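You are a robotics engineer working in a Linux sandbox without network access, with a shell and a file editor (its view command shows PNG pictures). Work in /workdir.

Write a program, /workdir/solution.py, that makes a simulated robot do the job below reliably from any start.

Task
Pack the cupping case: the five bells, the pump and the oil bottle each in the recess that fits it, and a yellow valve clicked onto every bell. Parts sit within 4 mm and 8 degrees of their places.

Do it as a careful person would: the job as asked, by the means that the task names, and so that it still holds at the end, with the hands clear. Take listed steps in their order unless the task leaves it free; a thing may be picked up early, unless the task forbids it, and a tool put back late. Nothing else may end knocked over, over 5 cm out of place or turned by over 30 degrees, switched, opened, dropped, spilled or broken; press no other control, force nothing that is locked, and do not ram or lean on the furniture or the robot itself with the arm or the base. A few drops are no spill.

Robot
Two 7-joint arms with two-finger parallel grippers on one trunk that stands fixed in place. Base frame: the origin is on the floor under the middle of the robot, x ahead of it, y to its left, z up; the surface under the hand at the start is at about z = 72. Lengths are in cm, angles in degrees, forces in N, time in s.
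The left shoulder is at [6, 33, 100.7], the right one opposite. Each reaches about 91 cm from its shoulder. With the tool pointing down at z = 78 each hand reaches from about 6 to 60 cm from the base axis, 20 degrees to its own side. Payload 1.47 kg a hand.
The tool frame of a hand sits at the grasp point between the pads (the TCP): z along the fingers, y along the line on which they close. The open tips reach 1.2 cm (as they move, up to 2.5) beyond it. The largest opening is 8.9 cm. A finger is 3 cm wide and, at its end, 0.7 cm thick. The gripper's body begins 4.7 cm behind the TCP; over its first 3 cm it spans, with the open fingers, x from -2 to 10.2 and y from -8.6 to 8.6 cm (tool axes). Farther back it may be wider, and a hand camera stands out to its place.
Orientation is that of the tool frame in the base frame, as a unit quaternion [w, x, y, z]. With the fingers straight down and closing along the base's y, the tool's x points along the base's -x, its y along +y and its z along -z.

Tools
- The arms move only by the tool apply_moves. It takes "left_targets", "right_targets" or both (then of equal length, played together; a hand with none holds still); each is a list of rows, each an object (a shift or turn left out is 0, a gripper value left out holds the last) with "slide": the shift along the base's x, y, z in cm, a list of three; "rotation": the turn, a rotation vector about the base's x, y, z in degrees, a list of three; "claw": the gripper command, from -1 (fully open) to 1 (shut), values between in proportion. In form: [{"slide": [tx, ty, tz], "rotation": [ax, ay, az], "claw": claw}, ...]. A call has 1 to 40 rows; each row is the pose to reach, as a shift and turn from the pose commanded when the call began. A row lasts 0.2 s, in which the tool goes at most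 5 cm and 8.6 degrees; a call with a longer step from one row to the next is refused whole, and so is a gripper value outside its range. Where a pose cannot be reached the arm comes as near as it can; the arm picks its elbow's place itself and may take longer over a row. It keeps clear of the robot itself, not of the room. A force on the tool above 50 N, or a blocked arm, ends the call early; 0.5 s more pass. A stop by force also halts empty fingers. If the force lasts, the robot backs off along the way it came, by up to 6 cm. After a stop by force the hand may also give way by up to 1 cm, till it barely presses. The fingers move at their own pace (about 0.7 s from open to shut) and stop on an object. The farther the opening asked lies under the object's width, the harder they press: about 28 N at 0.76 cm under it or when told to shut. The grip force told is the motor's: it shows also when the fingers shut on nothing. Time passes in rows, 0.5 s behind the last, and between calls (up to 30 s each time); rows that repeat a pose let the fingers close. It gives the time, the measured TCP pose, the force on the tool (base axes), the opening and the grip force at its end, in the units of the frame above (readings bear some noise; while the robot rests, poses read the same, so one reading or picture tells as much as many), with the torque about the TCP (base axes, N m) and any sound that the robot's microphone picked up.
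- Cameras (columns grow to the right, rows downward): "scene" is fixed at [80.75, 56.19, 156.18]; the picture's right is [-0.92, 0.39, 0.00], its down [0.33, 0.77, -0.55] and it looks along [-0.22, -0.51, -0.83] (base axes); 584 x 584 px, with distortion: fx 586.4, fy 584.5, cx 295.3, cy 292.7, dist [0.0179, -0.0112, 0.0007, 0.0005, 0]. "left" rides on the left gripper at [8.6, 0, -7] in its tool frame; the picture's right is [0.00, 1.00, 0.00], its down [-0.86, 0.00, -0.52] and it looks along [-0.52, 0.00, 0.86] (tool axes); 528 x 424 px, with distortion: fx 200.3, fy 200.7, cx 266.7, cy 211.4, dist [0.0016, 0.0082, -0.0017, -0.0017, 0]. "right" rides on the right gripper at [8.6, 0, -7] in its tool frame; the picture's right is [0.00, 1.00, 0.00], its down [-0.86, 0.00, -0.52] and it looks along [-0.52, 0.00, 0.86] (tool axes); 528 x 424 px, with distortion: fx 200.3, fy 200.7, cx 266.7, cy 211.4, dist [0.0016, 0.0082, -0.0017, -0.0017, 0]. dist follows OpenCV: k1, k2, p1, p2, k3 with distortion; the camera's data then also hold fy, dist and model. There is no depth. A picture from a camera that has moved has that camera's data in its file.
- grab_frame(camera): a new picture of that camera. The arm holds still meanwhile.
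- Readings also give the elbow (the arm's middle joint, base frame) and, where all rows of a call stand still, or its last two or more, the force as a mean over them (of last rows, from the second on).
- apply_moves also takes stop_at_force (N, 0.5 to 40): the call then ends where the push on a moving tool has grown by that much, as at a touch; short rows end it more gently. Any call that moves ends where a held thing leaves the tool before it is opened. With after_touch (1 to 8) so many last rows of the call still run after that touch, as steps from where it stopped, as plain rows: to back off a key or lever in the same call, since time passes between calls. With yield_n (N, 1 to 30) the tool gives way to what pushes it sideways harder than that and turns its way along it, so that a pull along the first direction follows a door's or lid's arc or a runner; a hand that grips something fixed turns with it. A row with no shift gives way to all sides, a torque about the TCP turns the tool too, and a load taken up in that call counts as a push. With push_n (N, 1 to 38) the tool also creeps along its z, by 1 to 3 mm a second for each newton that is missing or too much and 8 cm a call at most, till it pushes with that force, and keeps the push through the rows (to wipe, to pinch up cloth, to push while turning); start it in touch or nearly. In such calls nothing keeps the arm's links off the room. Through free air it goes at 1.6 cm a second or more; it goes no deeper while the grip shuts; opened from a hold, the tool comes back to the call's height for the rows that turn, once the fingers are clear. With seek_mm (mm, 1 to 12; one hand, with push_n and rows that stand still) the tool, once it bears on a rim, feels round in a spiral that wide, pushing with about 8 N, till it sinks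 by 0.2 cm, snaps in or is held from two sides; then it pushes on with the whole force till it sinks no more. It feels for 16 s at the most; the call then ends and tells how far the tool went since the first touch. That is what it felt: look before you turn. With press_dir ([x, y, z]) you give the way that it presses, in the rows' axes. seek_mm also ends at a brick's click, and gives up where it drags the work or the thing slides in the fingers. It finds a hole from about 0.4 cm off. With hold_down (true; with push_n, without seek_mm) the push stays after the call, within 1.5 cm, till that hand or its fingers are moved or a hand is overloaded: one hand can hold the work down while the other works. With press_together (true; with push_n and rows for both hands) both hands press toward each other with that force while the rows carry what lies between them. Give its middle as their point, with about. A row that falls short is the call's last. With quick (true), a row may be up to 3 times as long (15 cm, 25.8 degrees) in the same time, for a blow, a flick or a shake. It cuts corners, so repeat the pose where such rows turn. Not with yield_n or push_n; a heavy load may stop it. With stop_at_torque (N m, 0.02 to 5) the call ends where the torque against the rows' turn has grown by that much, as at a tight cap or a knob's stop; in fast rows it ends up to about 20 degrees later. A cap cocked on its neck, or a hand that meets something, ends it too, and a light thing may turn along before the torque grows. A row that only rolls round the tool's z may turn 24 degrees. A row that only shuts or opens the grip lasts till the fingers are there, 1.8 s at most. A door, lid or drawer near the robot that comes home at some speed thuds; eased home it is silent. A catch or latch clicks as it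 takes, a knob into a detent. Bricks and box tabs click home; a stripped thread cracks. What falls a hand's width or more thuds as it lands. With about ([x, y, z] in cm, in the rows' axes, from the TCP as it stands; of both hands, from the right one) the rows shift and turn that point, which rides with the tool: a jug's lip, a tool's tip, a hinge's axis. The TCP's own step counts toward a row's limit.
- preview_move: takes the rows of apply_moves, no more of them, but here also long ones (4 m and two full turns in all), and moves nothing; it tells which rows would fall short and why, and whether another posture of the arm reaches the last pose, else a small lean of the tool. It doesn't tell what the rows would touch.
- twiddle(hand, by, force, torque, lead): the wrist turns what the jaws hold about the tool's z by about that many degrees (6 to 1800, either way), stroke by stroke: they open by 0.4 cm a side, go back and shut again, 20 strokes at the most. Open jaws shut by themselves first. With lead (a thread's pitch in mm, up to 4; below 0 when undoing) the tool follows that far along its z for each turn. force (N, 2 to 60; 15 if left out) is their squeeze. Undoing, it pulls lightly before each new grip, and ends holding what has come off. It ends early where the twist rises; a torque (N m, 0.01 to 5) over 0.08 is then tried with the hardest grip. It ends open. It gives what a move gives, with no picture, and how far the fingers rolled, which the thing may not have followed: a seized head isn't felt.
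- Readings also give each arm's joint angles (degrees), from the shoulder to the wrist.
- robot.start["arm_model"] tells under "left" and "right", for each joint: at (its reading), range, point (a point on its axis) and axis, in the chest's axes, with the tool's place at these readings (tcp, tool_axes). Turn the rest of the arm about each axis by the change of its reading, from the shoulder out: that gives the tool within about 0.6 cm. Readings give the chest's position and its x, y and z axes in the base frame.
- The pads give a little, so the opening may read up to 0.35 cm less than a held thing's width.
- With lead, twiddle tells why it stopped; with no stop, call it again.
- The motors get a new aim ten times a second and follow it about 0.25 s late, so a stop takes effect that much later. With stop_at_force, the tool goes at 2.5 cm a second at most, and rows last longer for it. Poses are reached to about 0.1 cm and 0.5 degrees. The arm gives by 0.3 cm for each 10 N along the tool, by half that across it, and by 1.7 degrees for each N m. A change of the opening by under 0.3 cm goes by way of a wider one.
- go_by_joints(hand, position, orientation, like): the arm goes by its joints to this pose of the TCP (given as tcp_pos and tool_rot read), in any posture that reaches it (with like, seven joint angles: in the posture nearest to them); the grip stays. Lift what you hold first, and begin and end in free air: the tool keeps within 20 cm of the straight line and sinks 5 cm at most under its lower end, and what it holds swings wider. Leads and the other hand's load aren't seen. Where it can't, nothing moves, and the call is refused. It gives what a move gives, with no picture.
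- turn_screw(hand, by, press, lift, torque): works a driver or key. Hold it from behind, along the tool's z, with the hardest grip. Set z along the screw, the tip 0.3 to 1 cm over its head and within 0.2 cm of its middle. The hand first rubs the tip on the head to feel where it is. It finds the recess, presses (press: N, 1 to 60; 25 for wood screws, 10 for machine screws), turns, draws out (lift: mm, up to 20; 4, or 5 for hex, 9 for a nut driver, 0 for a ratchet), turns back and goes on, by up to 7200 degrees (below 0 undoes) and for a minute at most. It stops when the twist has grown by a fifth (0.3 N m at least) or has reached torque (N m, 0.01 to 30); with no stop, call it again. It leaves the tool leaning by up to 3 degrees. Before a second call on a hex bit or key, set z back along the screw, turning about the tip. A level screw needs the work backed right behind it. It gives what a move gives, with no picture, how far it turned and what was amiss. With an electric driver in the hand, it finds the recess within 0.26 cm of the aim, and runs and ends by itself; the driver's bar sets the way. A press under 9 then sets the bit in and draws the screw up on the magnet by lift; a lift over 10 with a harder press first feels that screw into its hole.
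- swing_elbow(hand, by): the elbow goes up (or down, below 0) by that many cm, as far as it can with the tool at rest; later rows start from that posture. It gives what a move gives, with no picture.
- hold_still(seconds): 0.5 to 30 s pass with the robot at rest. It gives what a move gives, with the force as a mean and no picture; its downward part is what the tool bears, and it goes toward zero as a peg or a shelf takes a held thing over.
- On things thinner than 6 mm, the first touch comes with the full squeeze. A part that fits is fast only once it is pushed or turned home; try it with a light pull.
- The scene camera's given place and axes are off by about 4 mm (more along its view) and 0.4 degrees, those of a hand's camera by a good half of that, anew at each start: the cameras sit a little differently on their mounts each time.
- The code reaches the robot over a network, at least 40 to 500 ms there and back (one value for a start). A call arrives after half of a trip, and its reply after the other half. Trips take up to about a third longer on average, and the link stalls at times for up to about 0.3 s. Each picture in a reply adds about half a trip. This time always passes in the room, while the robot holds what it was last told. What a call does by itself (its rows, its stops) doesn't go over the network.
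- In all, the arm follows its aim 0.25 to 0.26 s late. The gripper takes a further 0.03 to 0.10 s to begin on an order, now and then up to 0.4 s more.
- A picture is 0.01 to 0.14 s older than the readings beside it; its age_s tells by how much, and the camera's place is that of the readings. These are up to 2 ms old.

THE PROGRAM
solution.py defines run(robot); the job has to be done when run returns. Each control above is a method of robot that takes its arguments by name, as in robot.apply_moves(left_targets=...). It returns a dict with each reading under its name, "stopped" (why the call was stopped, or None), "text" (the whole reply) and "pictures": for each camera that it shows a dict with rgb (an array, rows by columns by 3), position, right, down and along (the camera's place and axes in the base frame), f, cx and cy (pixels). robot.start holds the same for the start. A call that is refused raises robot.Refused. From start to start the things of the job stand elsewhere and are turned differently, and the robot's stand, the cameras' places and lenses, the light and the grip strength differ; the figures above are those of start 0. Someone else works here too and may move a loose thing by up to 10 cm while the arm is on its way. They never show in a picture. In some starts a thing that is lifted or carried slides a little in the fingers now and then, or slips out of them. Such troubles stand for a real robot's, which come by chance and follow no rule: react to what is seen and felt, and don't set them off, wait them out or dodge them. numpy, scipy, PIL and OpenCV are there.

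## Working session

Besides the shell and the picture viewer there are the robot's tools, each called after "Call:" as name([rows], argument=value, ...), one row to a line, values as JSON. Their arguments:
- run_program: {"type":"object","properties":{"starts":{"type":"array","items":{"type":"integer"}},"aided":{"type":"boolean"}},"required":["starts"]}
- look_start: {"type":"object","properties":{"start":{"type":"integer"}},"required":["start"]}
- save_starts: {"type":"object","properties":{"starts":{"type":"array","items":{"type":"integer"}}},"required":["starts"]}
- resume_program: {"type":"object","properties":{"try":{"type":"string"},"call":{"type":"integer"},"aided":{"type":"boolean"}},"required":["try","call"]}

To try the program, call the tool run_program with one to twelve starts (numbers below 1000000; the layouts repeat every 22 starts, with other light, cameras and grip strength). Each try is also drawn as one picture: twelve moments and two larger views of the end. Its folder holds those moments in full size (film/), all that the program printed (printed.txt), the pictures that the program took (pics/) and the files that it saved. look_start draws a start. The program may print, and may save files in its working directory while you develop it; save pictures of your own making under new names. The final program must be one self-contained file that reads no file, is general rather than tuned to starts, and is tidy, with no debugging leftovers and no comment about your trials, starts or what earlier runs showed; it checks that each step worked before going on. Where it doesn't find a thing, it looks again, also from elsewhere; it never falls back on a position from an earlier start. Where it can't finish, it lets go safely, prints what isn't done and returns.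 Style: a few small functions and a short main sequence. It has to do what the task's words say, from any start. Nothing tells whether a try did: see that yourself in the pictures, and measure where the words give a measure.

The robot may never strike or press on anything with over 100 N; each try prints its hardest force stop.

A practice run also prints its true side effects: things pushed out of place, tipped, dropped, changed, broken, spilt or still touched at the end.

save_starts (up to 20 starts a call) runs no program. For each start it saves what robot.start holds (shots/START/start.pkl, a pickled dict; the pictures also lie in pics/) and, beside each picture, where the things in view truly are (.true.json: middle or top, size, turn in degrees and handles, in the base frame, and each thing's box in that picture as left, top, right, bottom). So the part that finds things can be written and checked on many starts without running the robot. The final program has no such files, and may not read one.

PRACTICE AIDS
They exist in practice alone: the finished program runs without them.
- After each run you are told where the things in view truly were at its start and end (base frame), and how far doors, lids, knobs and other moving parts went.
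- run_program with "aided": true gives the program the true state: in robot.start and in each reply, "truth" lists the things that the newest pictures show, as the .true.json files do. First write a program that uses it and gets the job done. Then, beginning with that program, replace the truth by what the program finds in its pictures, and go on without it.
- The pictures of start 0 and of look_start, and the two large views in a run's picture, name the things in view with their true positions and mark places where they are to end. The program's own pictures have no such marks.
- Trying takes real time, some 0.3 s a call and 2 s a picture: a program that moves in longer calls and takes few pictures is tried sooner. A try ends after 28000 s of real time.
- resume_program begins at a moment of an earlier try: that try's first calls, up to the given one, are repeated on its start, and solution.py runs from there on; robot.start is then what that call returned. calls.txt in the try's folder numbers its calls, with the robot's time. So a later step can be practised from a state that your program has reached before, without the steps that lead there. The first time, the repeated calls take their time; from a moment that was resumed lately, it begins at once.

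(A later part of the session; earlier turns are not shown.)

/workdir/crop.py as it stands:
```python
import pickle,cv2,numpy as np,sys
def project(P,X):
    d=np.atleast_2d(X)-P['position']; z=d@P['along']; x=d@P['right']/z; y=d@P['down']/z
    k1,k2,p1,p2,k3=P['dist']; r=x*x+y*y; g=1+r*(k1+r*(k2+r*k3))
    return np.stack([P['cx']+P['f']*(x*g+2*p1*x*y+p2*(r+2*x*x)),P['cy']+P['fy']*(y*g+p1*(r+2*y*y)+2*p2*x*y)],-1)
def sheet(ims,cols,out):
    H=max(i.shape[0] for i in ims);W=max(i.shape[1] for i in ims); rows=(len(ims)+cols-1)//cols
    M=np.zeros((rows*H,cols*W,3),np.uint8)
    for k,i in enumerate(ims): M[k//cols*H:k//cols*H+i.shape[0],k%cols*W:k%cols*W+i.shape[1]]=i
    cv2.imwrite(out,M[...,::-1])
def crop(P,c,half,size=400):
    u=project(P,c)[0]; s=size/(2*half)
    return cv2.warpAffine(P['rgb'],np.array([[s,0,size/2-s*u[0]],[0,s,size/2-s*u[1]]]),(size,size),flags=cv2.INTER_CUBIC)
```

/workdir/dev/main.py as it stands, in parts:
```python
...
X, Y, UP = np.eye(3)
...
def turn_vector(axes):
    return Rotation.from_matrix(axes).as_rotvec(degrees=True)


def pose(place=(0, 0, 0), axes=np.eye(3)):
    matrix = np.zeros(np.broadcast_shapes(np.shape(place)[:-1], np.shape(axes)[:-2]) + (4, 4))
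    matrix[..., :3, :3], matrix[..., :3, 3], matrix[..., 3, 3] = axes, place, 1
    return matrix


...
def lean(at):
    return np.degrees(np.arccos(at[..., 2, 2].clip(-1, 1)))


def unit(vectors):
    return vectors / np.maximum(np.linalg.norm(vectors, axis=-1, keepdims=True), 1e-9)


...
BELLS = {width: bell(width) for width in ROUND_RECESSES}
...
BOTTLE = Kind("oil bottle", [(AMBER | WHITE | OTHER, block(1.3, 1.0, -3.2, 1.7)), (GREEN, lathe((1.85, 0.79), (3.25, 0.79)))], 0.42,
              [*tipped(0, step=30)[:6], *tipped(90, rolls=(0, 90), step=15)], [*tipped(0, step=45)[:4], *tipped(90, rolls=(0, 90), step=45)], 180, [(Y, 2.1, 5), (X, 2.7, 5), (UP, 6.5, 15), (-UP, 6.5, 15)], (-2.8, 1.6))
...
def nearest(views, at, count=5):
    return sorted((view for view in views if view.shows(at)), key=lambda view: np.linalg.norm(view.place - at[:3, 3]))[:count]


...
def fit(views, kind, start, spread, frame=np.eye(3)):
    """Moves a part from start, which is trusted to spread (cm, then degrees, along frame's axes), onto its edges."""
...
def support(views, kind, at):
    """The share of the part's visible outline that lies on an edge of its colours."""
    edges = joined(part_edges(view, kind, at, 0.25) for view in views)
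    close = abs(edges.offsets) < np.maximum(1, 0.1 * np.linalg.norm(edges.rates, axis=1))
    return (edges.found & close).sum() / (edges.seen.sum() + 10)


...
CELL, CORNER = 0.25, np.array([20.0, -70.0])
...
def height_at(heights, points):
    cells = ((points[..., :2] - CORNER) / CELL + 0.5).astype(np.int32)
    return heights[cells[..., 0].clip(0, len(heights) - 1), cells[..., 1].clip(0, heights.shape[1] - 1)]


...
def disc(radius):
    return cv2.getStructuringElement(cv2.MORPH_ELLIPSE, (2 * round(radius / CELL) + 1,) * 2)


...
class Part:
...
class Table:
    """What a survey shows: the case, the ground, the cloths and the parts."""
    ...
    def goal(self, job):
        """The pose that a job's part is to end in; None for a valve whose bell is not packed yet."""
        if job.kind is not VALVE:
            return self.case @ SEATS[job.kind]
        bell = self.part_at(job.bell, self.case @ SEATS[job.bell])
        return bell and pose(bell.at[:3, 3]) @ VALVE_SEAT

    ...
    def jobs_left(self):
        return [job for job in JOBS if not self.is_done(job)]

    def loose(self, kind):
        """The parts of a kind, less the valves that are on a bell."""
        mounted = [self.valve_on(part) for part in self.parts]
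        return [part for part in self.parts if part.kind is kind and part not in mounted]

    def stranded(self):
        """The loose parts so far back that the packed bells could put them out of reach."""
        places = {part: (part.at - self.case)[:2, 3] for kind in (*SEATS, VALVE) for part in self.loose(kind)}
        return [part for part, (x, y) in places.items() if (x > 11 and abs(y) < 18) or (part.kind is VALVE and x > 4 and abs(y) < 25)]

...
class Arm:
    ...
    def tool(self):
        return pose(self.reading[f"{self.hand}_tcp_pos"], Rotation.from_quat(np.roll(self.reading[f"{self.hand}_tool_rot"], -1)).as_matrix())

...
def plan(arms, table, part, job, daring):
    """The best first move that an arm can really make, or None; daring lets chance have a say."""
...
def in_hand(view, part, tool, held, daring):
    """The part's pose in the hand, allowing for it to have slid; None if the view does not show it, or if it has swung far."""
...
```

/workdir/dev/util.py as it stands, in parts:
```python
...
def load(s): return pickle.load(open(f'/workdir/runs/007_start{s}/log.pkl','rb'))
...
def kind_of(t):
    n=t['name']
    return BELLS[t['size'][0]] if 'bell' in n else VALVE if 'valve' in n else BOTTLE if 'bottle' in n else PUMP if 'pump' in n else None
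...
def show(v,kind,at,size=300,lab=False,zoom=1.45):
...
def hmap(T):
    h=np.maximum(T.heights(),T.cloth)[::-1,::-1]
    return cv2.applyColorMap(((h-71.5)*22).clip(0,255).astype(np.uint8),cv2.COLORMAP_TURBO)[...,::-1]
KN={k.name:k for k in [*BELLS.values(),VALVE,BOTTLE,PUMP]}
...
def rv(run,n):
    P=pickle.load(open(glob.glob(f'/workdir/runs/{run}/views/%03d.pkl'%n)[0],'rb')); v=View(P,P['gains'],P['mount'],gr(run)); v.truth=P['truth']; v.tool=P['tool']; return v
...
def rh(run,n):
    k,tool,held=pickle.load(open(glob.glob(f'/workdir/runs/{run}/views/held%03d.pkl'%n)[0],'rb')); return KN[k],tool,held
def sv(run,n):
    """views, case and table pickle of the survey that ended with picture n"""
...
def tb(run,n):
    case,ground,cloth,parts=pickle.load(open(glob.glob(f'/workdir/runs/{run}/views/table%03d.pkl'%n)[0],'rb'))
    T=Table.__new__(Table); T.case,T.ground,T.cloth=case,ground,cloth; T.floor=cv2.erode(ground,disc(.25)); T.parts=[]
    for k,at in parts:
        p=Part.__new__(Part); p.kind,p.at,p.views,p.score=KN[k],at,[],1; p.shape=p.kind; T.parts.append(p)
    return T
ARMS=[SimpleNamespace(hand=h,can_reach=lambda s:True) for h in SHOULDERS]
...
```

```bash
cd /workdir; sed -n '501,510p;646,655p;689,698p;865,875p' runs/030_start1109/log.txt | cut -c1-250; cd dev; cat > t40.py <<'E'
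from util import *
R='030_start1109'
import re
L=open(f'/workdir/runs/{R}/log.txt').read().split('\n')
def picno(line): return [int(l.split()[1]) for l in L[:line] if l.startswith('    picture')][-1]
n=picno(532); V,case=sv(R,n); T=tb(R,n); part=T.loose(BELLS[3.7])[0]; print(part.at,case)
v=rv(R,picno(503))
cv2.imwrite('/workdir/v/a.png',np.vstack([np.hstack([show(v,part.kind,part.at,330,zoom=3.5) for v in [v]+nearest(V,part.at)[:2]]+[cv2.resize(cv2.getRectSubPix(hmap(T),(81,81),tuple((np.array(T.ground.shape)-1-(part.at[:2,3]-CORNER)/CELL)[::-1])),(330,330),interpolation=0)])])[...,::-1])
E
python t40.py
```

```text
      #383 852s l ap 13 [-0.03  0.04 -4.8 ] {'stop_at_force': 5} -> [65.67 21.38 78.07] F [0.2, 0.4, 0.0] w 3.18 0.0 [ 15  48   8  80 -38  68 129]  
      #384 853s l ap 1 0.7972972972972973  -> [65.66 21.39 78.05] F [0.2, 0.9, -0.3] w 2.08 28.5   
      #385 854s l ap 6 [0. 0. 3.]  -> [65.54 21.36 81.13] F [-0.3, -0.7, -0.5] w 2.08 28.0   
      #386 856s l ap 4 [0.   0.   4.73]  -> [65.62 21.37 85.92] F [0.6, -0.1, -0.4] w 2.08 28.2   
      #387 860s l ap 19 [ -0.01 -13.99   0.05]  -> [65.55  7.43 85.89] F [-0.5, 0.1, 0.3] w 2.08 28.0 [ -1  46  37  76 -28  65  35]  
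      #388 864s l ap 18 [  0.06 -13.2   -0.06]  -> [65.64 -5.81 85.79] F [0.2, 0.0, 0.1] w 2.08 28.0 [-11  65  62  75 -33  50 -49]  
    picture 98
  case [67.49  0.98 75.45] moved [ 0.02 -0.12 -0.  ] 0.05 n 132
  in hand oil bottle [65.65 -5.87 83.84] t0 ERR [ 0.05  0.03 -0.06] true t0 y-90.0 moved [ 0.01 -0.    0.02] [-0.07 -0.49 -0.01] s0.63 | expected oil bottle [65.65 -5.85 83.85] t1 ERR [ 0.05  0.05 -0.05] true t0 y-90.0 s0.66
      #390 866s l ap 3 [0.   0.   0.65]  -> [65.74 -5.81 86.43] F [0.5, -0.3, -0.1] w 2.08 28.7   
      #501 1104s r ap 10 [22.39 -4.64 -2.76]  -> [ 70.84 -28.36  90.49] F [-0.7, 0.4, 0.1] w 8.86 0.1 [ 15  22  -9 113  47  10 -51]  
    picture 124
      #503 1107s r ap 12 [ 3.03 27.98 -0.83]  -> [73.81 -0.4  89.65] F [0.3, 0.4, 0.8] w 8.86 0.0 [ 50  44 -28  89  32  14 -10]  
    picture 125
      #505 1112s r ap 18 [-11.38  -1.86  -2.26]  -> [62.55 -2.28 87.4 ] F [0.5, -0.2, 0.2] w 8.86 0.2 [ 31  34  -8  89  23  52 -74]  
    picture 126
      #507 1115s r ap 13 [-0.97  1.9   0.47]  -> [61.59 -0.4  87.89] F [-0.9, 0.2, 0.1] w 8.86 0.2 [ 51  37 -26  85  18  56   3]  
      #508 1118s r ap 12 [-0.89  1.74  0.43]  -> [60.69  1.42 88.36] F [0.2, 0.3, -0.2] w 8.86 0.1 [ 66  46 -44  78  18  64  72]  
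    picture 127
      #510 1122s r ap 16 [-20.12  -2.27   3.96]  -> [40.56 -0.94 92.25] F [-0.1, -0.4, 0.2] w 8.86 0.1 [ 88 -11 -44 141 -30  29  41]  
  in hand valve [39.91 -2.37 82.18] t25 ERR [ 0.01  0.03 -0.02] true t25 y172.0 moved [-0.04 -0.01 -0.06] [-0.01 -0.05 -0.03] s0.70 | expected valve [39.95 -2.42 82.19] t25 ERR [ 0.05 -0.02 -0.01] true t25 y172.0 s0.64
      #528 1183s r ap 3 [0.  0.  0.8]  -> [39.04 -1.43 84.48] F [0.2, 0.5, 0.8] w 1.85 28.0   
      #529 1184s r ap 5 [ 2.3  -2.18 -0.86]  -> [41.4  -3.67 83.56] F [1.4, 0.1, 0.4] w 1.85 28.1   
      #530 1189s r ap 21 [-0.06  0.06 -8.13] {'stop_at_force': 5} -> [41.35 -3.58 75.34] F [-0.3, 0.3, -0.4] w 1.85 28.1 [ 88  44 -26 115 -48  64 148]  
      #531 1191s r ap 7 [ 0.    0.   -0.88] {'stop_at_force': 3} -> [41.34 -3.61 74.91] F [1.0, -0.6, 1.2] w 1.85 28.1  STOP stopped in row 6 (right hand): the force on the tool changed by as muc 
      #532 1192s r ap 1 0.3355855855855856  -> [41.34 -3.61 74.9 ] F [0.3, -0.3, -0.2] w 2.95 0.2   
      #533 1194s r ap 6 [-0.03 -0.03  6.  ]  -> [41.29 -3.61 80.92] F [0.2, -0.1, -0.7] w 2.95 0.1   
      #534 1195s r ap 1 -1.0  -> [41.29 -3.59 80.91] F [0.1, -0.5, -0.3] w 8.88 0.1   
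    picture 131
  seen valve [41.64 -3.84 73.25] t0 ERR [0.04 0.06 0.05] true t0 y171.0 s0.71
    picture 159
      #673 1510s l ap 18 [-15.82   5.5    3.54]  -> [45.42  6.78 90.89] F [-1.1, 1.0, -0.2] w 8.88 0.1 [-27 -16  64 146  19  16   4]  
    picture 160
      #675 1513s l ap 14 [-5.42 33.22  9.11]  -> [ 40.06  40.07 100.08] F [-0.1, 0.8, 0.1] w 8.88 0.1 [-31 -35  15 144  14  61 -24]  
      #676 1516s r ap 9 [ 9.63 16.47 -8.35]  -> [ 49.74 -23.5   91.69] F [-0.4, -0.4, 0.8] w 8.9 0.1 [-10 -15  25 152  34  15 -35]  
    picture 161
      #678 1519s r ap 10 [21.73  0.65 -0.58]  -> [ 71.42 -22.78  91.08] F [-0.3, 0.4, 1.1] w 8.9 0.0 [-10  25  20 108 -55  19  60]  
    picture 162
      #680 1521s r ap 9 [ 3.14 20.23 -2.55]  -> [74.5  -2.57 88.53] F [0.5, -0.4, 0.5] w 8.9 0.1 [  9  43  22  84 -55  28  58]  
    picture 163
      #682 1526s r ap 21 [-11.83   2.99  -1.35]  -> [62.75  0.42 87.19] F [-1.2, -1.2, -0.4] w 8.9 0.0 [ -9  54  57  77 -37  65 -50]  Traceback (most recent call last):
  File "/workdir/dev/t40.py", line 6, in <module>
    n=picno(532); V,case=sv(R,n); T=tb(R,n); part=T.loose(BELLS[3.7])[0]; print(part.at,case)
                         ~~^^^^^
  File "/workdir/dev/util.py", line 58, in sv
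    case,ground,cloth,parts=pickle.load(open(d+'/table%03d.pkl'%n,'rb'))
                                        ~~~~^^^^^^^^^^^^^^^^^^^^^^^^^^^
FileNotFoundError: [Errno 2] No such file or directory: '/workdir/runs/030_start1109/views/table100.pkl'
```

View /workdir/v/a.png

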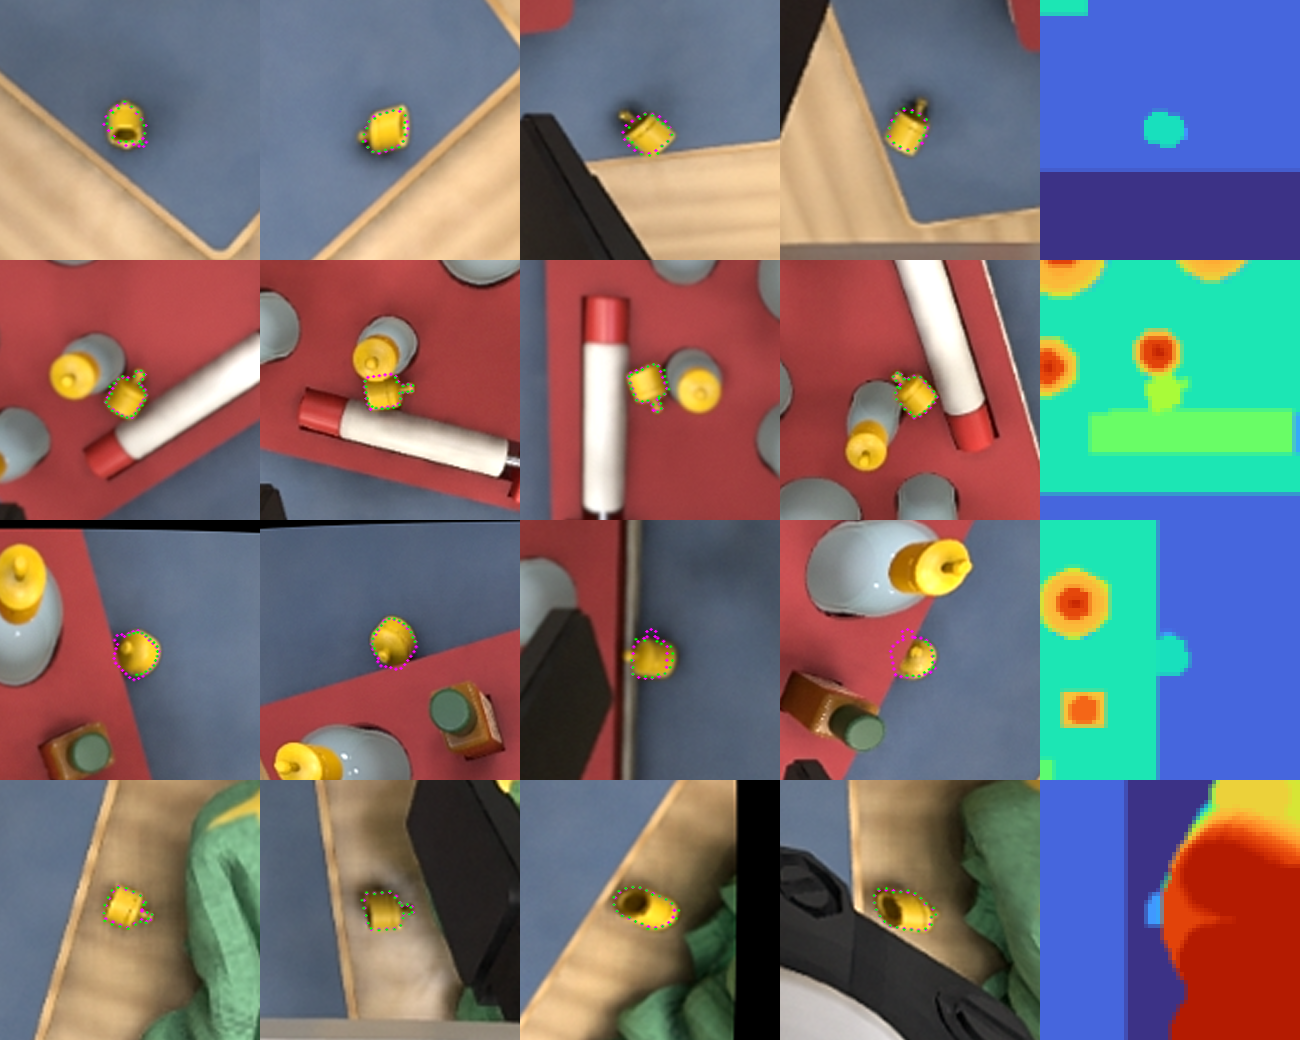

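```bash
cd /workdir; grep -v picture runs/030_start1109/log.txt | sed -n '501,510p;646,655p;689,698p;865,875p' | cut -c1-230; cd dev; cat > t40.py <<'E'
from util import *
R='030_start1109'
L=open(f'/workdir/runs/{R}/log.txt').read().split('\n')
idx=[i for i,l in enumerate(L) if 'picture' not in l]
def picno(line): return [int(l.split()[1]) for l in L[:idx[line-1]] if l.startswith('    picture')][-1]
n=picno(532); V,case=sv(R,n); T=tb(R,n); part=T.loose(BELLS[3.7])[0]; print(part.at,case)
v=rv(R,picno(503))
cv2.imwrite('/workdir/v/a.png',np.vstack([np.hstack([show(v,part.kind,part.at,330,zoom=3.5) for v in [v]+nearest(V,part.at)[:2]]+[cv2.resize(cv2.getRectSubPix(hmap(T),(81,81),tuple((np.array(T.ground.shape)-1-(part.at[:2,3]-CORNER)/CELL)[::-1])),(330,330),interpolation=0)])])[...,::-1])
E
python t40.py
```

```text
PLAN 3.7 cm bell [66.34 18.16 74.69] t91  left w 3.6 [ 64.0  19.6 76.5] ti  18 ro 14 tw  -5 re 45 -> [ 39.5  -4.2 75.6] ti  19 ro  0 tw  48 re 37 STAGE
      #473 1056s l ap 14 [ 24.53 -19.14 -16.34]  -> [64.6  20.81 83.66] F [-0.4, 0.5, -0.3] w 8.89 0.1 [ -3  26  12 111  26  30 -32]  
  seen 3.7 cm bell [66.32 18.07 74.71] t91 ERR [ 0.02 -0.13  0.01] true t91 y-87.0 s0.86
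      #476 1057s l ap 1 -0.058558558558558405  -> [64.53 20.81 83.65] F [-0.1, -0.7, 0.7] w 4.74 0.1   
      #477 1060s l ap 10 [-0.24 -0.38 -3.35] {'stop_at_force': 5} -> [64.3  20.47 80.31] F [-0.3, -0.5, 0.1] w 4.74 0.1 [ -4  29  14 112  27  26 -34]  
      #478 1062s l ap 11 [-0.36 -1.   -3.81] {'stop_at_force': 5} -> [64.1  19.53 77.52] F [-0.4, -1.3, 1.2] w 4.76 0.9 [ -4  33  15 113  29  21 -36] STOP stopped in row 10 (left hand): the force on the tool changed by as muc 
      #479 1063s l ap 1 -0.072072072072072  -> [64.09 19.73 77.57] F [0.2, 0.2, 2.6] w 4.76 1.7   
      #480 1065s l ap 6 [0.52 1.43 5.58]  -> [64.55 21.14 83.08] F [0.4, 0.0, 0.7] w 4.75 0.1   
      #481 1066s l ap 1 -1.0  -> [64.52 21.09 83.05] F [0.5, 0.1, 0.0] w 8.87 0.0   
PRINT Looking again: something is in the way to the 3.7 cm bell.
PLAN 3.7 cm bell [66.39 18.17 74.69] t91  left w 3.6 [ 64.2  19.6 76.7] ti  23 ro 14 tw  -5 re 43 -> [ 40.4  -2.7 75.9] ti  24 ro  0 tw   1 re 31 STAGE
      #612 1370s l ap 14 [ 24.73 -19.   -16.27]  -> [64.74 20.94 83.62] F [-0.5, 0.0, -0.2] w 8.89 0.1 [ 22  25 -14 113  52  31 -52]  
  seen 3.7 cm bell [66.4  18.21 74.69] t91 ERR [0.1  0.11 0.09] true t91 y-88.0 s0.88
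      #615 1372s l ap 1 -0.058558558558558405  -> [64.7  20.97 83.62] F [0.3, -0.2, 0.1] w 4.71 0.1   
      #616 1375s l ap 10 [-0.19 -0.42 -3.29] {'stop_at_force': 5} -> [64.49 20.57 80.3 ] F [-0.4, -0.1, -0.4] w 4.71 0.0 [ 20  29 -12 113  57  28 -56]  
      #617 1377s l ap 11 [-0.33 -0.92 -3.61] {'stop_at_force': 5} -> [64.33 19.79 77.75] F [-0.4, -0.2, 2.1] w 4.76 0.9 [ 20  32 -10 112  62  26 -61] STOP stopped in row 10 (left hand): the force on the tool changed by as muc 
      #618 1378s l ap 1 -0.072072072072072  -> [64.31 19.9  77.76] F [0.4, -0.9, 2.2] w 4.76 1.3   
      #619 1380s l ap 6 [0.56 1.43 5.58]  -> [64.83 21.34 83.31] F [0.2, 0.1, 0.8] w 4.72 0.0   
      #620 1381s l ap 1 -1.0  -> [64.84 21.35 83.31] F [0.2, 1.0, -0.5] w 8.87 0.0   
PRINT Looking again: something is in the way to the 3.7 cm bell.
PLAN 3.7 cm bell [66.37 18.13 74.69] t91  left w 3.6 [ 64.0  19.7 76.6] ti  28 ro 14 tw  -5 re 41 -> [ 39.2  -4.2 75.7] ti  29 ro  0 tw  48 re 35 STAGE
      #651 1470s l ap 14 [ 24.63 -19.   -16.34]  -> [64.6  20.88 83.74] F [0.7, -1.1, 0.5] w 8.87 0.1 [  8  23   1 117  54  23 -57]  
  seen 3.7 cm bell [66.37 18.24 74.69] t91 ERR [-0.03  0.04 -0.01] true t91 y-88.0 s0.83
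      #654 1472s l ap 1 -0.058558558558558405  -> [64.63 20.93 83.67] F [-0.4, -0.2, 0.2] w 4.72 0.0   
      #655 1474s l ap 10 [-0.25 -0.24 -3.32] {'stop_at_force': 5} -> [64.37 20.64 80.41] F [0.4, 0.5, 1.1] w 4.72 0.2 [  6  27   5 116  60  19 -64]  
      #656 1477s l ap 11 [-0.38 -0.89 -3.84] {'stop_at_force': 5} -> [64.09 20.04 77.76] F [-0.1, 0.0, 2.1] w 4.73 0.5 [  4  31   8 115  65  17 -69] STOP stopped in row 10 (left hand): the force on the tool changed by as muc 
      #657 1478s l ap 1 -0.06531531531531543  -> [64.12 20.12 77.77] F [-0.4, -0.2, 1.5] w 4.73 0.0   
      #658 1479s l ap 6 [0.57 1.41 5.59]  -> [64.68 21.55 83.29] F [-0.2, 0.0, 1.5] w 4.73 0.1   
      #659 1481s l ap 1 -1.0  -> [64.68 21.55 83.28] F [1.0, -0.7, -0.2] w 8.88 0.1   
PRINT Looking again: something is in the way to the 3.7 cm bell.
PLAN 3.7 cm bell [66.63 18.18 74.69] t91  left w 3.6 [ 64.8  19.3 77.0] ti   9 ro 15 tw   0 re 49 -> [ 40.8  -5.7 76.1] ti   8 ro  0 tw  93 re 44 STAGE
      #811 1882s l ap 15 [ 25.24 -19.3  -16.6 ]  -> [65.19 20.73 83.41] F [-0.5, 0.4, -0.5] w 8.86 0.0 [  6  30   1 102  23  44 -23]  
  seen 3.7 cm bell [66.62 18.23 74.69] t91 ERR [0.02 0.03 0.09] true t91 y-92.0 s0.88
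      #814 1884s l ap 1 -0.058558558558558405  -> [65.16 20.71 83.38] F [0.3, 0.1, -0.2] w 4.7 0.1   
      #815 1886s l ap 10 [-0.12 -0.54 -3.22] {'stop_at_force': 5} -> [65.07 20.12 80.2 ] F [0.0, 0.0, 0.1] w 4.7 0.1 [  7  33   2 103  24  39 -23]  
      #816 1889s l ap 10 [-0.25 -0.78 -3.24] {'stop_at_force': 5} -> [64.86 19.35 76.94] F [-0.1, -0.1, -0.9] w 4.69 0.0 [  7  37   2 103  24  36 -24]  
      #817 1890s l ap 1 0.45945945945945943  -> [64.89 19.23 77.21] F [-0.5, -1.9, 3.4] w 3.61 28.0   
      #818 1892s l ap 6 [0. 0. 3.]  -> [64.87 19.42 79.99] F [0.3, 0.5, -0.1] w 3.61 27.5   
      #819 1893s l ap 4 [0.   0.   4.98]  -> [64.88 19.44 84.92] F [0.3, 0.7, -0.4] w 3.61 28.0   
      #820 1896s l ap 15 [-26.18 -27.24   0.18]  -> [38.69 -7.82 85.05] F [-0.4, -0.4, 0.4] w 3.61 28.3 [ 59  19  -5 113  -9  50 106]  
  in hand 3.7 cm bell [40.02 -6.44 82.44] t91 ERR [ 0.12 -0.14  0.04] true t90 y-41.0 moved [-0.01 -0.04  0.04] [ 0.07  0.47 -0.65] s0.52 | expected 3.7 cm bell [40.05 -6.46 82.48] t91 ERR [ 0.15 -0.16  0.08] true t90 y-41.0 s0.50
[[-0.02  0.03  1.   66.39]
 [ 0.    1.   -0.03 18.17]
 [-1.   -0.   -0.02 74.69]
 [ 0.    0.    0.    1.  ]] [[ 1.   -0.    0.   67.58]
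 [ 0.    1.    0.    1.  ]
 [-0.   -0.    1.   75.45]
 [ 0.    0.    0.    1.  ]]
```

View /workdir/v/a.png

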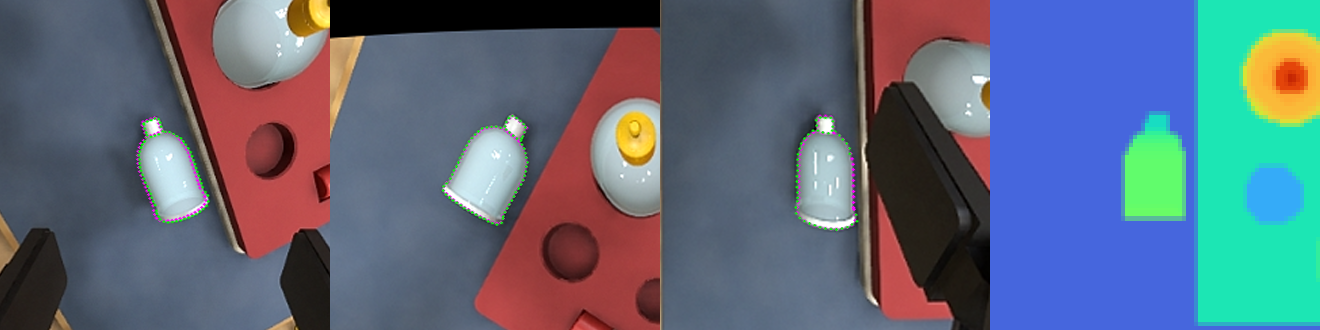

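```bash
cd /workdir/dev; cat > t41.py <<'E'
from util import *
P=pickle.load(open('/workdir/dev/pool.pkl','rb'))
def mk(kind,at):
    p=Part.__new__(Part); p.kind=p.shape=kind; p.at=at; p.views=[]; p.score=1; return p
def solve(T):
    notes=[]
    def go(part,job):
        for k in range(4):
            m=plan(ARMS,T,part,job,0)
            if not m: notes.append('NONE '+part.kind.name); return False
            skew=min(np.linalg.norm(turn_vector(m.start[:3,:3]@(part.at@part.kind.spins)[:,:3,:3].transpose(0,2,1)),axis=1))
            if skew>1 or not m.job: notes.append('%s%s l%.0f %s%s'%(part.kind.name,part.at[:2,3].round(),lean(part.at),'' if m.job else 'stage%.0f'%lean(m.end),' SKEW%.0f'%skew if skew>1 else ''))
            part.at=T.goal(job) if m.job else m.end
            if 1<lean(m.end)<45 and not m.job: part.at=pose([*m.end[:2,3],height_at(T.ground,m.end[:3,3])-part.kind.points[:,2].min()])
            if m.job or not job: return True
    for rnd in range(3):
        left=T.jobs_left()
        if left and left[0].kind in BELLS.values():
            for p in T.stranded(): go(p,None)
        for job in left:
            if T.goal(job) is None: continue
            for part in sorted(T.loose(job.kind),key=lambda p:-p.at[2,2]):
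                if go(part,job): break
        if len(T.jobs_left()) in(0,len(left)): break
    return len(T.jobs_left()),notes
if __name__=='__main__':
  for i in range(int(sys.argv[1]),len(P),2):
    case,ground,cloth,parts=P[i]; T=Table.__new__(Table); T.case,T.ground,T.cloth=case,ground,cloth; T.floor=cv2.erode(ground,disc(.25)); T.parts=[mk(KN[k],at) for k,at in parts]
    print(i,*solve(T),flush=True)
E
(timeout 500 python t41.py 0 > /tmp/a0.txt &  timeout 500 python t41.py 1 > /tmp/a1.txt; wait); cat /tmp/a0.txt /tmp/a1.txt | sort -n
```

```text
0 0 []
1 0 ['4.4 cm bell[83. 18.] l2 stage0', 'valve[ 84. -14.] l126 stage90', 'valve[ 72. -31.] l90 stage25']
2 0 ['pump[80. 22.] l90 stage90', 'valve[ 55. -36.] l126 stage90']
3 0 ['3.0 cm bell[ 86. -26.] l91 stage91', 'valve[ 61. -35.] l90 stage90']
4 0 []
5 0 ['valve[ 85. -14.] l0 stage0']
6 0 ['5.8 cm bell[84.  2.] l0 stage0', '4.4 cm bell[87. 13.] l0 stage0']
7 0 []
8 0 ['valve[83.  4.] l90 stage90', 'valve[39.  5.] l90 stage25', 'valve[44. -7.] l90 stage25', 'valve[ 67. -36.] l126 stage90', 'valve[36. -4.] l126 stage90']
9 0 ['5.8 cm bell[89.  8.] l0 stage0', '3.0 cm bell[ 85. -12.] l91 stage91']
10 0 ['5.8 cm bell[87.  4.] l0 stage0', 'valve[84. 19.] l0 stage0']
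11 0 ['3.0 cm bell[90. 17.] l0 stage0']
12 0 ['5.1 cm bell[90. 10.] l0 stage0', 'valve[86.  2.] l0 stage0', 'valve[ 79. -14.] l0 stage0']
13 0 ['valve[83.  2.] l0 stage0']
14 0 []
15 0 ['5.1 cm bell[86. 19.] l0 stage0', 'valve[85. -1.] l0 stage0']
16 0 ['4.4 cm bell[87. 11.] l0 stage0', 'valve[85. -1.] l0 stage0']
17 0 ['valve[85. 29.] l0 stage0', 'valve[49.  7.] l126 stage90']
18 0 ['3.0 cm bell[ 73. -26.] l91 stage91']
19 0 ['valve[ 73. -16.] l0 stage0', 'oil bottle[73. 39.] l90 stage90']
20 0 ['4.4 cm bell[87. 31.] l111 stage91']
21 0 []
```

```bash
cd /workdir; grep -v picture runs/030_start1111/log.txt | grep -n -B32 -A28 "oil bottle is not in its place" | cut -c1-220 | grep -v "ap [0-9]* \[[^]]*\]  ->" 
```

```text
237-PLAN oil bottle [60.64 31.51 75.2 ] t0  left w 2.7 [ 60.7  30.7 76.9] ti  20 ro  0 tw  96 re 48 -> [ 64.8  -8.9 79.1] ti  20 ro  0 tw  35 re 57 oil bottle into its recess
239-  seen oil bottle [60.55 31.4  75.2 ] t0 ERR [-0.05 -0.1   0.  ] true t0 y9.0 s0.47
240-PLAN oil bottle [60.55 31.4  75.2 ] t0  left w 2.7 [ 60.6  31.2 77.0] ti  25 ro  0 tw 107 re 50 -> [ 65.5  -8.9 79.1] ti  25 ro  0 tw  35 re 56 oil bottle into its recess
242-  seen oil bottle [60.55 31.36 75.2 ] t0 ERR [-0.05 -0.14  0.  ] true t0 y9.0 s0.50
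243-      #238 426s l ap 1 0.14414414414414412  -> [60.51 31.17 84.29] F [0.0, 0.0, -0.4] w 3.78 0.1   
244-      #239 428s l ap 8 [ 0.1  -0.03 -2.35] {'stop_at_force': 5} -> [60.63 31.12 82.03] F [-0.6, 0.9, 0.8] w 3.78 0.1   
245-      #240 431s l ap 14 [-0.02  0.02 -5.04] {'stop_at_force': 5} -> [60.72 31.2  76.74] F [0.1, 0.5, -0.1] w 3.78 0.1 [ 11  38  -2  99 -26  57 130]  
246-      #241 432s l ap 3 [-0.08 -0.05  0.18] {'stop_at_force': 5} -> [60.59 31.12 77.11] F [1.3, 0.4, 0.1] w 3.78 0.0   
247-      #242 433s l ap 1 0.6621621621621621  -> [60.59 31.12 77.11] F [0.9, 0.0, 0.3] w 2.66 27.5   
251-  case [67.52  1.05 75.45] moved [ 0.02 -0.03 -0.  ] -0.06 n 178
252-  in hand oil bottle [62.47 -9.12 83.19] t3 ERR [-0.23 -0.02 -0.71] true t0 y-90.0 moved [-0.31 -0.    0.58] [-0.09  3.19  0.  ] s0.57 | expected oil bottle [62.5  -9.12 83.84] t0 ERR [-0.2  -0.02 -0.06] true t0 y-90
255-  insert oil bottle [65.63 -8.97 79.92]
256-      #249 448s l ap 12 [ 0.07 -0.07 -4.31] {'stop_at_force': 5} -> [65.86 -8.94 81.54] F [-0.1, 1.0, -0.4] w 2.66 28.1 [ 25  52  20  72 -41  46  61]  
257-      #250 449s l ap 3 [-0.16 -0.02  0.02] {'stop_at_force': 5} -> [65.74 -9.05 81.65] F [-0.6, -0.7, -1.3] w 2.66 28.0   
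258-      #251 450s l ap 3 [-0.07  0.05 -0.06] {'stop_at_force': 5} -> [65.6  -8.92 81.6 ] F [-0.3, 0.0, 0.3] w 2.66 28.3   
259-      #252 451s l ap 4 [ 0.03 -0.05 -0.53] {'stop_at_force': 5} -> [65.57 -8.99 80.97] F [0.1, -0.5, -0.3] w 2.66 27.5   
260-      #253 452s l ap 3 [0.05 0.01 0.07] {'stop_at_force': 5} -> [65.58 -9.01 80.94] F [-0.1, -0.3, 0.4] w 2.66 28.6   
261-      #254 454s l ap 3 [0.04 0.02 0.09] {'stop_at_force': 5} -> [65.71 -9.05 81.11] F [-0.6, 0.1, -0.2] w 2.66 27.7   
262-      #255 455s l ap 10 [ 0.    0.   -1.56] {'stop_at_force': 3} -> [65.76 -9.05 80.65] F [-0.2, 0.4, 0.7] w 2.66 28.5 [ 26  53  19  72 -41  45  62] STOP stopped in row 6 (left hand): the force on the tool changed by
263-      #256 457s l ap 12 [ 0.    0.   -1.85] {'stop_at_force': 9} -> [65.75 -9.   80.64] F [0.3, -0.3, 1.2] w 2.66 28.2 [ 26  53  19  73 -42  44  62] STOP stopped in row 8 (left hand): the force on the tool changed by
264-      #257 458s l ap 1 0.15315315315315314  -> [65.71 -9.   80.64] F [-0.1, 0.0, 0.3] w 3.8 0.1   
266-      #259 461s l ap 1 -1.0  -> [65.71 -9.1  86.69] F [0.2, 0.4, -0.7] w 8.84 0.0   
267-  seated oil bottle [65.7  -8.97 77.35] t0 ERR [2.4  0.03 0.85] true t90 y-90.0 off [-0. -0. -0.] s0.23
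268:PRINT Looking again: the oil bottle is not in its place.
279-      #277 493s l go 1 0  -> [39.98 40.03 99.98] F [-0.2, 0.4, 0.4] w 8.84 0.1 [ -4 -34  -8 144  -3  59 -10]  
287-SURVEY case [67.5   1.   75.45] [-0.   -0.    0.07] [array([-0.07,  0.31,  0.39,  0.08,  0.05,  0.02]), array([ 0.16, -0.03, -0.24, -0.08,  0.13,  0.02])] real 604
288-    5.1 cm bell [72.28  0.54 77.31] t1 ERR [-0.02 -0.06  0.01] true t0 y-163.0 s0.94
289-    4.4 cm bell [72.3  -8.47 77.3 ] t1 ERR [-0.    0.03  0.  ] true t0 y1.0 s0.92
290-    3.0 cm bell [65.31  3.99 77.3 ] t0 ERR [ 0.01 -0.01  0.  ] true t0 y-127.0 s0.86
291-    3.7 cm bell [64.53 10.97 77.3 ] t0 ERR [ 0.03 -0.03  0.  ] true t0 y-25.0 s0.86
292-    5.8 cm bell [71.66  9.9  77.3 ] t0 ERR [-0.04  0.    0.  ] true t0 y99.0 s0.83
293-    valve [38.84  6.49 73.25] t0 ERR [-0.06 -0.11  0.05] true t0 y99.0 s0.79
294-    valve [ 47.   -20.22  74.15] t0 ERR [ 0.   -0.02  0.05] true t0 y32.0 s0.79
295-    valve [37.16 16.51 73.25] t0 ERR [ 0.06 -0.09  0.05] true t0 y-124.0 s0.78
296-    pump [60.35  0.58 75.34] t0 ERR [-0.05 -0.12  0.04] true t0 y-90.0 s0.77
```

```bash
cd /workdir/dev; grep -n -B3 "in hand oil bottle .62.47" ../runs/030_start1111/log.txt | cut -c1-330; cat > t42.py <<'E'
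from util import *
R='030_start1111'
L=open(f'/workdir/runs/{R}/log.txt').read().split('\n')
i=[k for k,l in enumerate(L) if 'in hand oil bottle [62.47' in l][0]
n=[int(l.split()[1]) for l in L[:i] if l.startswith('    picture')][-1]
v=rv(R,n); kind,tool,held=rh(R,n); p=SimpleNamespace(kind=kind,shape=kind)
r=in_hand(v,p,tool,held,0)
print(support([v],kind,tool@held),support([v],kind,tool@r))
cv2.imwrite('/workdir/v/a.png',np.hstack([show(v,kind,tool@held,420,zoom=1.2),show(v,kind,tool@r,420,zoom=1.2),show(v,kind,tool@held,420,lab=True,zoom=1.2)])[...,::-1])
E
python t42.py; grep -h "in hand oil" ../runs/0{25,26,27,28,30}*/log.txt | sed 's/.*t\([0-9]*\) ERR \(\[[^]]*\]\) true.*moved \(\[[^]]*\]\) \(\[[^]]*\]\) s\([0-9.]*\) | expected.* s\([0-9.]*\)$/\3 \4 s\5 exp \6/' | head -40
```

```text
287-      #245 442s l ap 23 [  1.87 -40.1   -2.78]  -> [62.26 -9.11 85.75] F [-0.9, -0.2, 0.1] w 2.66 27.7 [ 27  41  18  84 -42  43  67]  
288-    picture 38
289-  case [67.52  1.05 75.45] moved [ 0.02 -0.03 -0.  ] -0.06 n 178
290:  in hand oil bottle [62.47 -9.12 83.19] t3 ERR [-0.23 -0.02 -0.71] true t0 y-90.0 moved [-0.31 -0.    0.58] [-0.09  3.19  0.  ] s0.57 | expected oil bottle [62.5  -9.12 83.84] t0 ERR [-0.2  -0.02 -0.06] true t0 y-90.0 s0.15
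0.15384615384615385 0.5714285714285714
[-0.04 -0.    0.07] [-0.01  0.97  0.09] s0.84 exp 0.71
[-0.05 -0.02 -0.07] [-0.27 -0.54 -0.77] s0.66 exp 0.35
[-0.08  0.01 -0.08] [ 0.14 -0.52  0.24] s0.67 exp 0.40
[-0.04  0.01 -0.02] [ 0.16 -0.56  0.09] s0.65 exp 0.56
[-0.09 -0.   -0.08] [-0.23 -1.1  -0.13] s0.55 exp 0.44
[-0.03  0.01  0.02] [-0.41 -0.3   0.49] s0.56 exp 0.43
[ 0.01 -0.02 -0.  ] [-0.21  0.16 -0.67] s0.73 exp 0.72
[-0.07 -0.   -0.06] [ 0.17 -1.03  0.03] s0.75 exp 0.50
[-0.03 -0.01  0.02] [-0.21 -0.6  -0.06] s0.55 exp 0.40
[-0.09 -0.01  0.27] [-0.31  3.04 -0.08] s0.78 exp 0.45
[-0.01 -0.01  0.01] [-0.1  -0.58 -0.05] s0.67 exp 0.67
[0.02 0.01 0.01] [0.22 0.28 0.05] s0.62 exp 0.60
[0.03 0.   0.03] [-0.08 -0.42  0.01] s0.71 exp 0.71
[0.04 0.01 0.05] [ 0.25 -0.21  0.12] s0.61 exp 0.62
[ 0.01 -0.    0.02] [-0.07 -0.49 -0.01] s0.63 exp 0.66
[0.04 0.   0.06] [-0.05 -0.51 -0.  ] s0.62 exp 0.55
[-0.31 -0.    0.58] [-0.09  3.19  0.  ] s0.57 exp 0.15
[-0.06 -0.    0.01] [ 0.05  0.1  -0.01] s0.63 exp 0.54
[ 0.03 -0.01 -0.13] [-0.04 -1.41 -0.04] s0.63 exp 0.59
[-0.59  0.01  1.34] [0.37 7.44 0.08] s0.64 exp 0.13
[-0.01 -0.    0.04] [-0.07 -1.98 -0.04] s0.60 exp 0.25
[-0.06  0.03 -0.01] [ 0.45 -0.39 -0.07] s0.66 exp 0.62
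[-0.02 -0.01 -0.01] [ 0.35 -0.63  0.01] s0.75 exp 0.70
[-0.05 -0.   -0.05] [ 0.03 -0.14  0.29] s0.68 exp 0.70
[ 0.06 -0.    0.04] [-0.06  0.08 -0.05] s0.68 exp 0.65
[-0.01  0.03 -0.03] [ 0.29 -0.25  0.8 ] s0.69 exp 0.49grep: ../runs/025*/log.txt: No such file or directory
```

View /workdir/v/a.png

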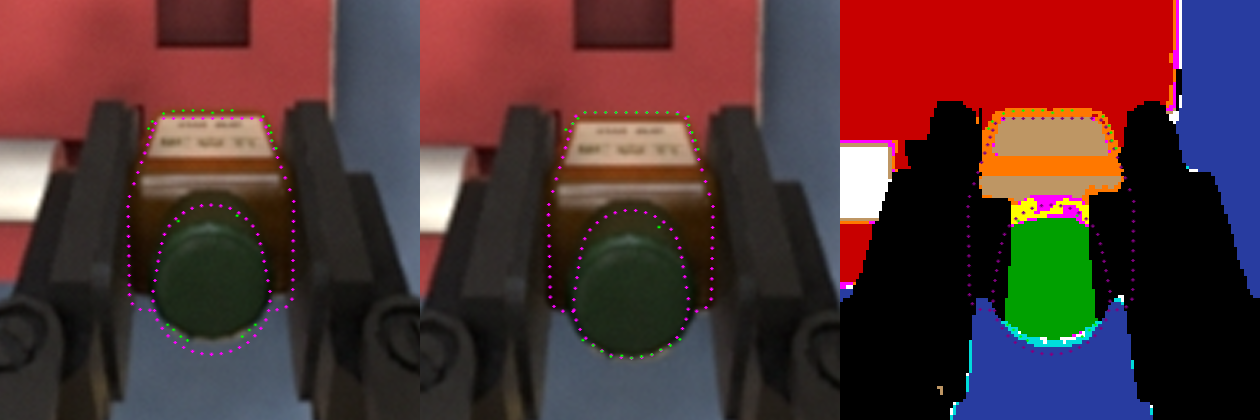

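```bash
cd /workdir/dev; cat > t43.py <<'E'
from util import *
import re
def cases(pattern):
    for f in sorted(glob.glob(pattern)):
        R=f.split('/')[3]; n=int(f[-7:-4])
        try: v=rv(R,n)
        except Exception as e: continue
        kind,tool,held=rh(R,n)
        c=[t for t in v.truth or [] if 'centre' in t and kind_of(t) is kind]
        if not c: continue
        t=min(c,key=lambda t:np.linalg.norm((tool@held)[:3,3]-t['centre']))
        if np.linalg.norm((tool@held)[:3,3]-t['centre'])<3: yield R,n,v,kind,tool,held,t
if __name__=='__main__':
  for R,n,v,kind,tool,held,t in cases('/workdir/runs/0[123]*/views/held*.pkl'):
    if kind is not BOTTLE: continue
    across = unit(np.cross(tool[:3, 1], UP)); frame = np.c_[across, tool[:3, 1], np.cross(across, tool[:3, 1])]
    err=lambda at:((at[:3,3]-t['centre'])@frame)[[0,2]]
    r=in_hand(v,SimpleNamespace(kind=kind,shape=kind),tool,held,0)
    out=[]
    for sp in ([0.1,0.03,0.1,1,1.5,1],[0.25,0.03,0.1,1,1.5,1],[0.12,0.03,0.6,1,12,1]):
        a=fit([v],kind,tool@held,sp,frame); out+=[err(a),'%.2f'%support([v],kind,a)]
    if r is None or abs(err(tool@r)).max()>0.2 or abs(err(tool@held)).max()>.3: print(R,n,'exp',err(tool@held),'got',r is not None and err(tool@r),r is not None and '%.2f t%.0f/%s'%(support([v],kind,tool@r),lean(tool@r),t['tilt']),'|',*out)
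    else: print('.',end='')
E
python t43.py
```

```text
.010_start1 49 exp [-0.09  0.34] got [-0.06 -0.05] 0.66 t2/2 | [-0.18  0.17] 0.52 [-0.4   0.25] 0.50 [-0.09 -0.02] 0.53
............012_start13 48 exp [0.05 1.03] got [-0.02 -0.13] 0.55 t4/4 | [-0.06  0.99] 0.09 [-0.45  1.  ] 0.59 [0.08 1.26] 0.45
....................019_start107 52 exp [ 0.1  -0.11] got [ 0.12 -0.3 ] 0.76 t2/1 | [ 0.03 -0.13] 0.67 [ 0.01 -0.1 ] 0.69 [ 0.05 -0.17] 0.68
.....027_start902366 27 exp [-0.12 -0.17] got [-0.02 -0.21] 0.67 t1/1 | [-0.02 -0.21] 0.67 [ 0.01 -0.18] 0.67 [-0.09 -0.4 ] 0.64
....028_start1103 76 exp [ 0.12 -0.04] got [ 0.21 -0.01] 0.75 t1/1 | [ 0.21 -0.01] 0.75 [ 0.24 -0.03] 0.76 [0.16 0.09] 0.76
.028_start1104 60 exp [-0.06  0.48] got [-0.07  0.19] 0.78 t3/5 | [-0.18  0.43] 0.66 [-0.22  0.48] 0.61 [-0.04  0.15] 0.76
......030_start1111 38 exp [ 0.2  -0.06] got [ 0.23 -0.71] 0.57 t3/0 | [ 0.06 -0.12] 0.42 [-0.02 -0.07] 0.57 [ 0.15 -0.51] 0.53
..030_start1112 74 exp [0.09 1.57] got [0.07 0.11] 0.64 t7/8 | [-0.16  1.42] 0.40 [-0.49  1.54] 0.53 [-0.01  0.32] 0.59
......
```

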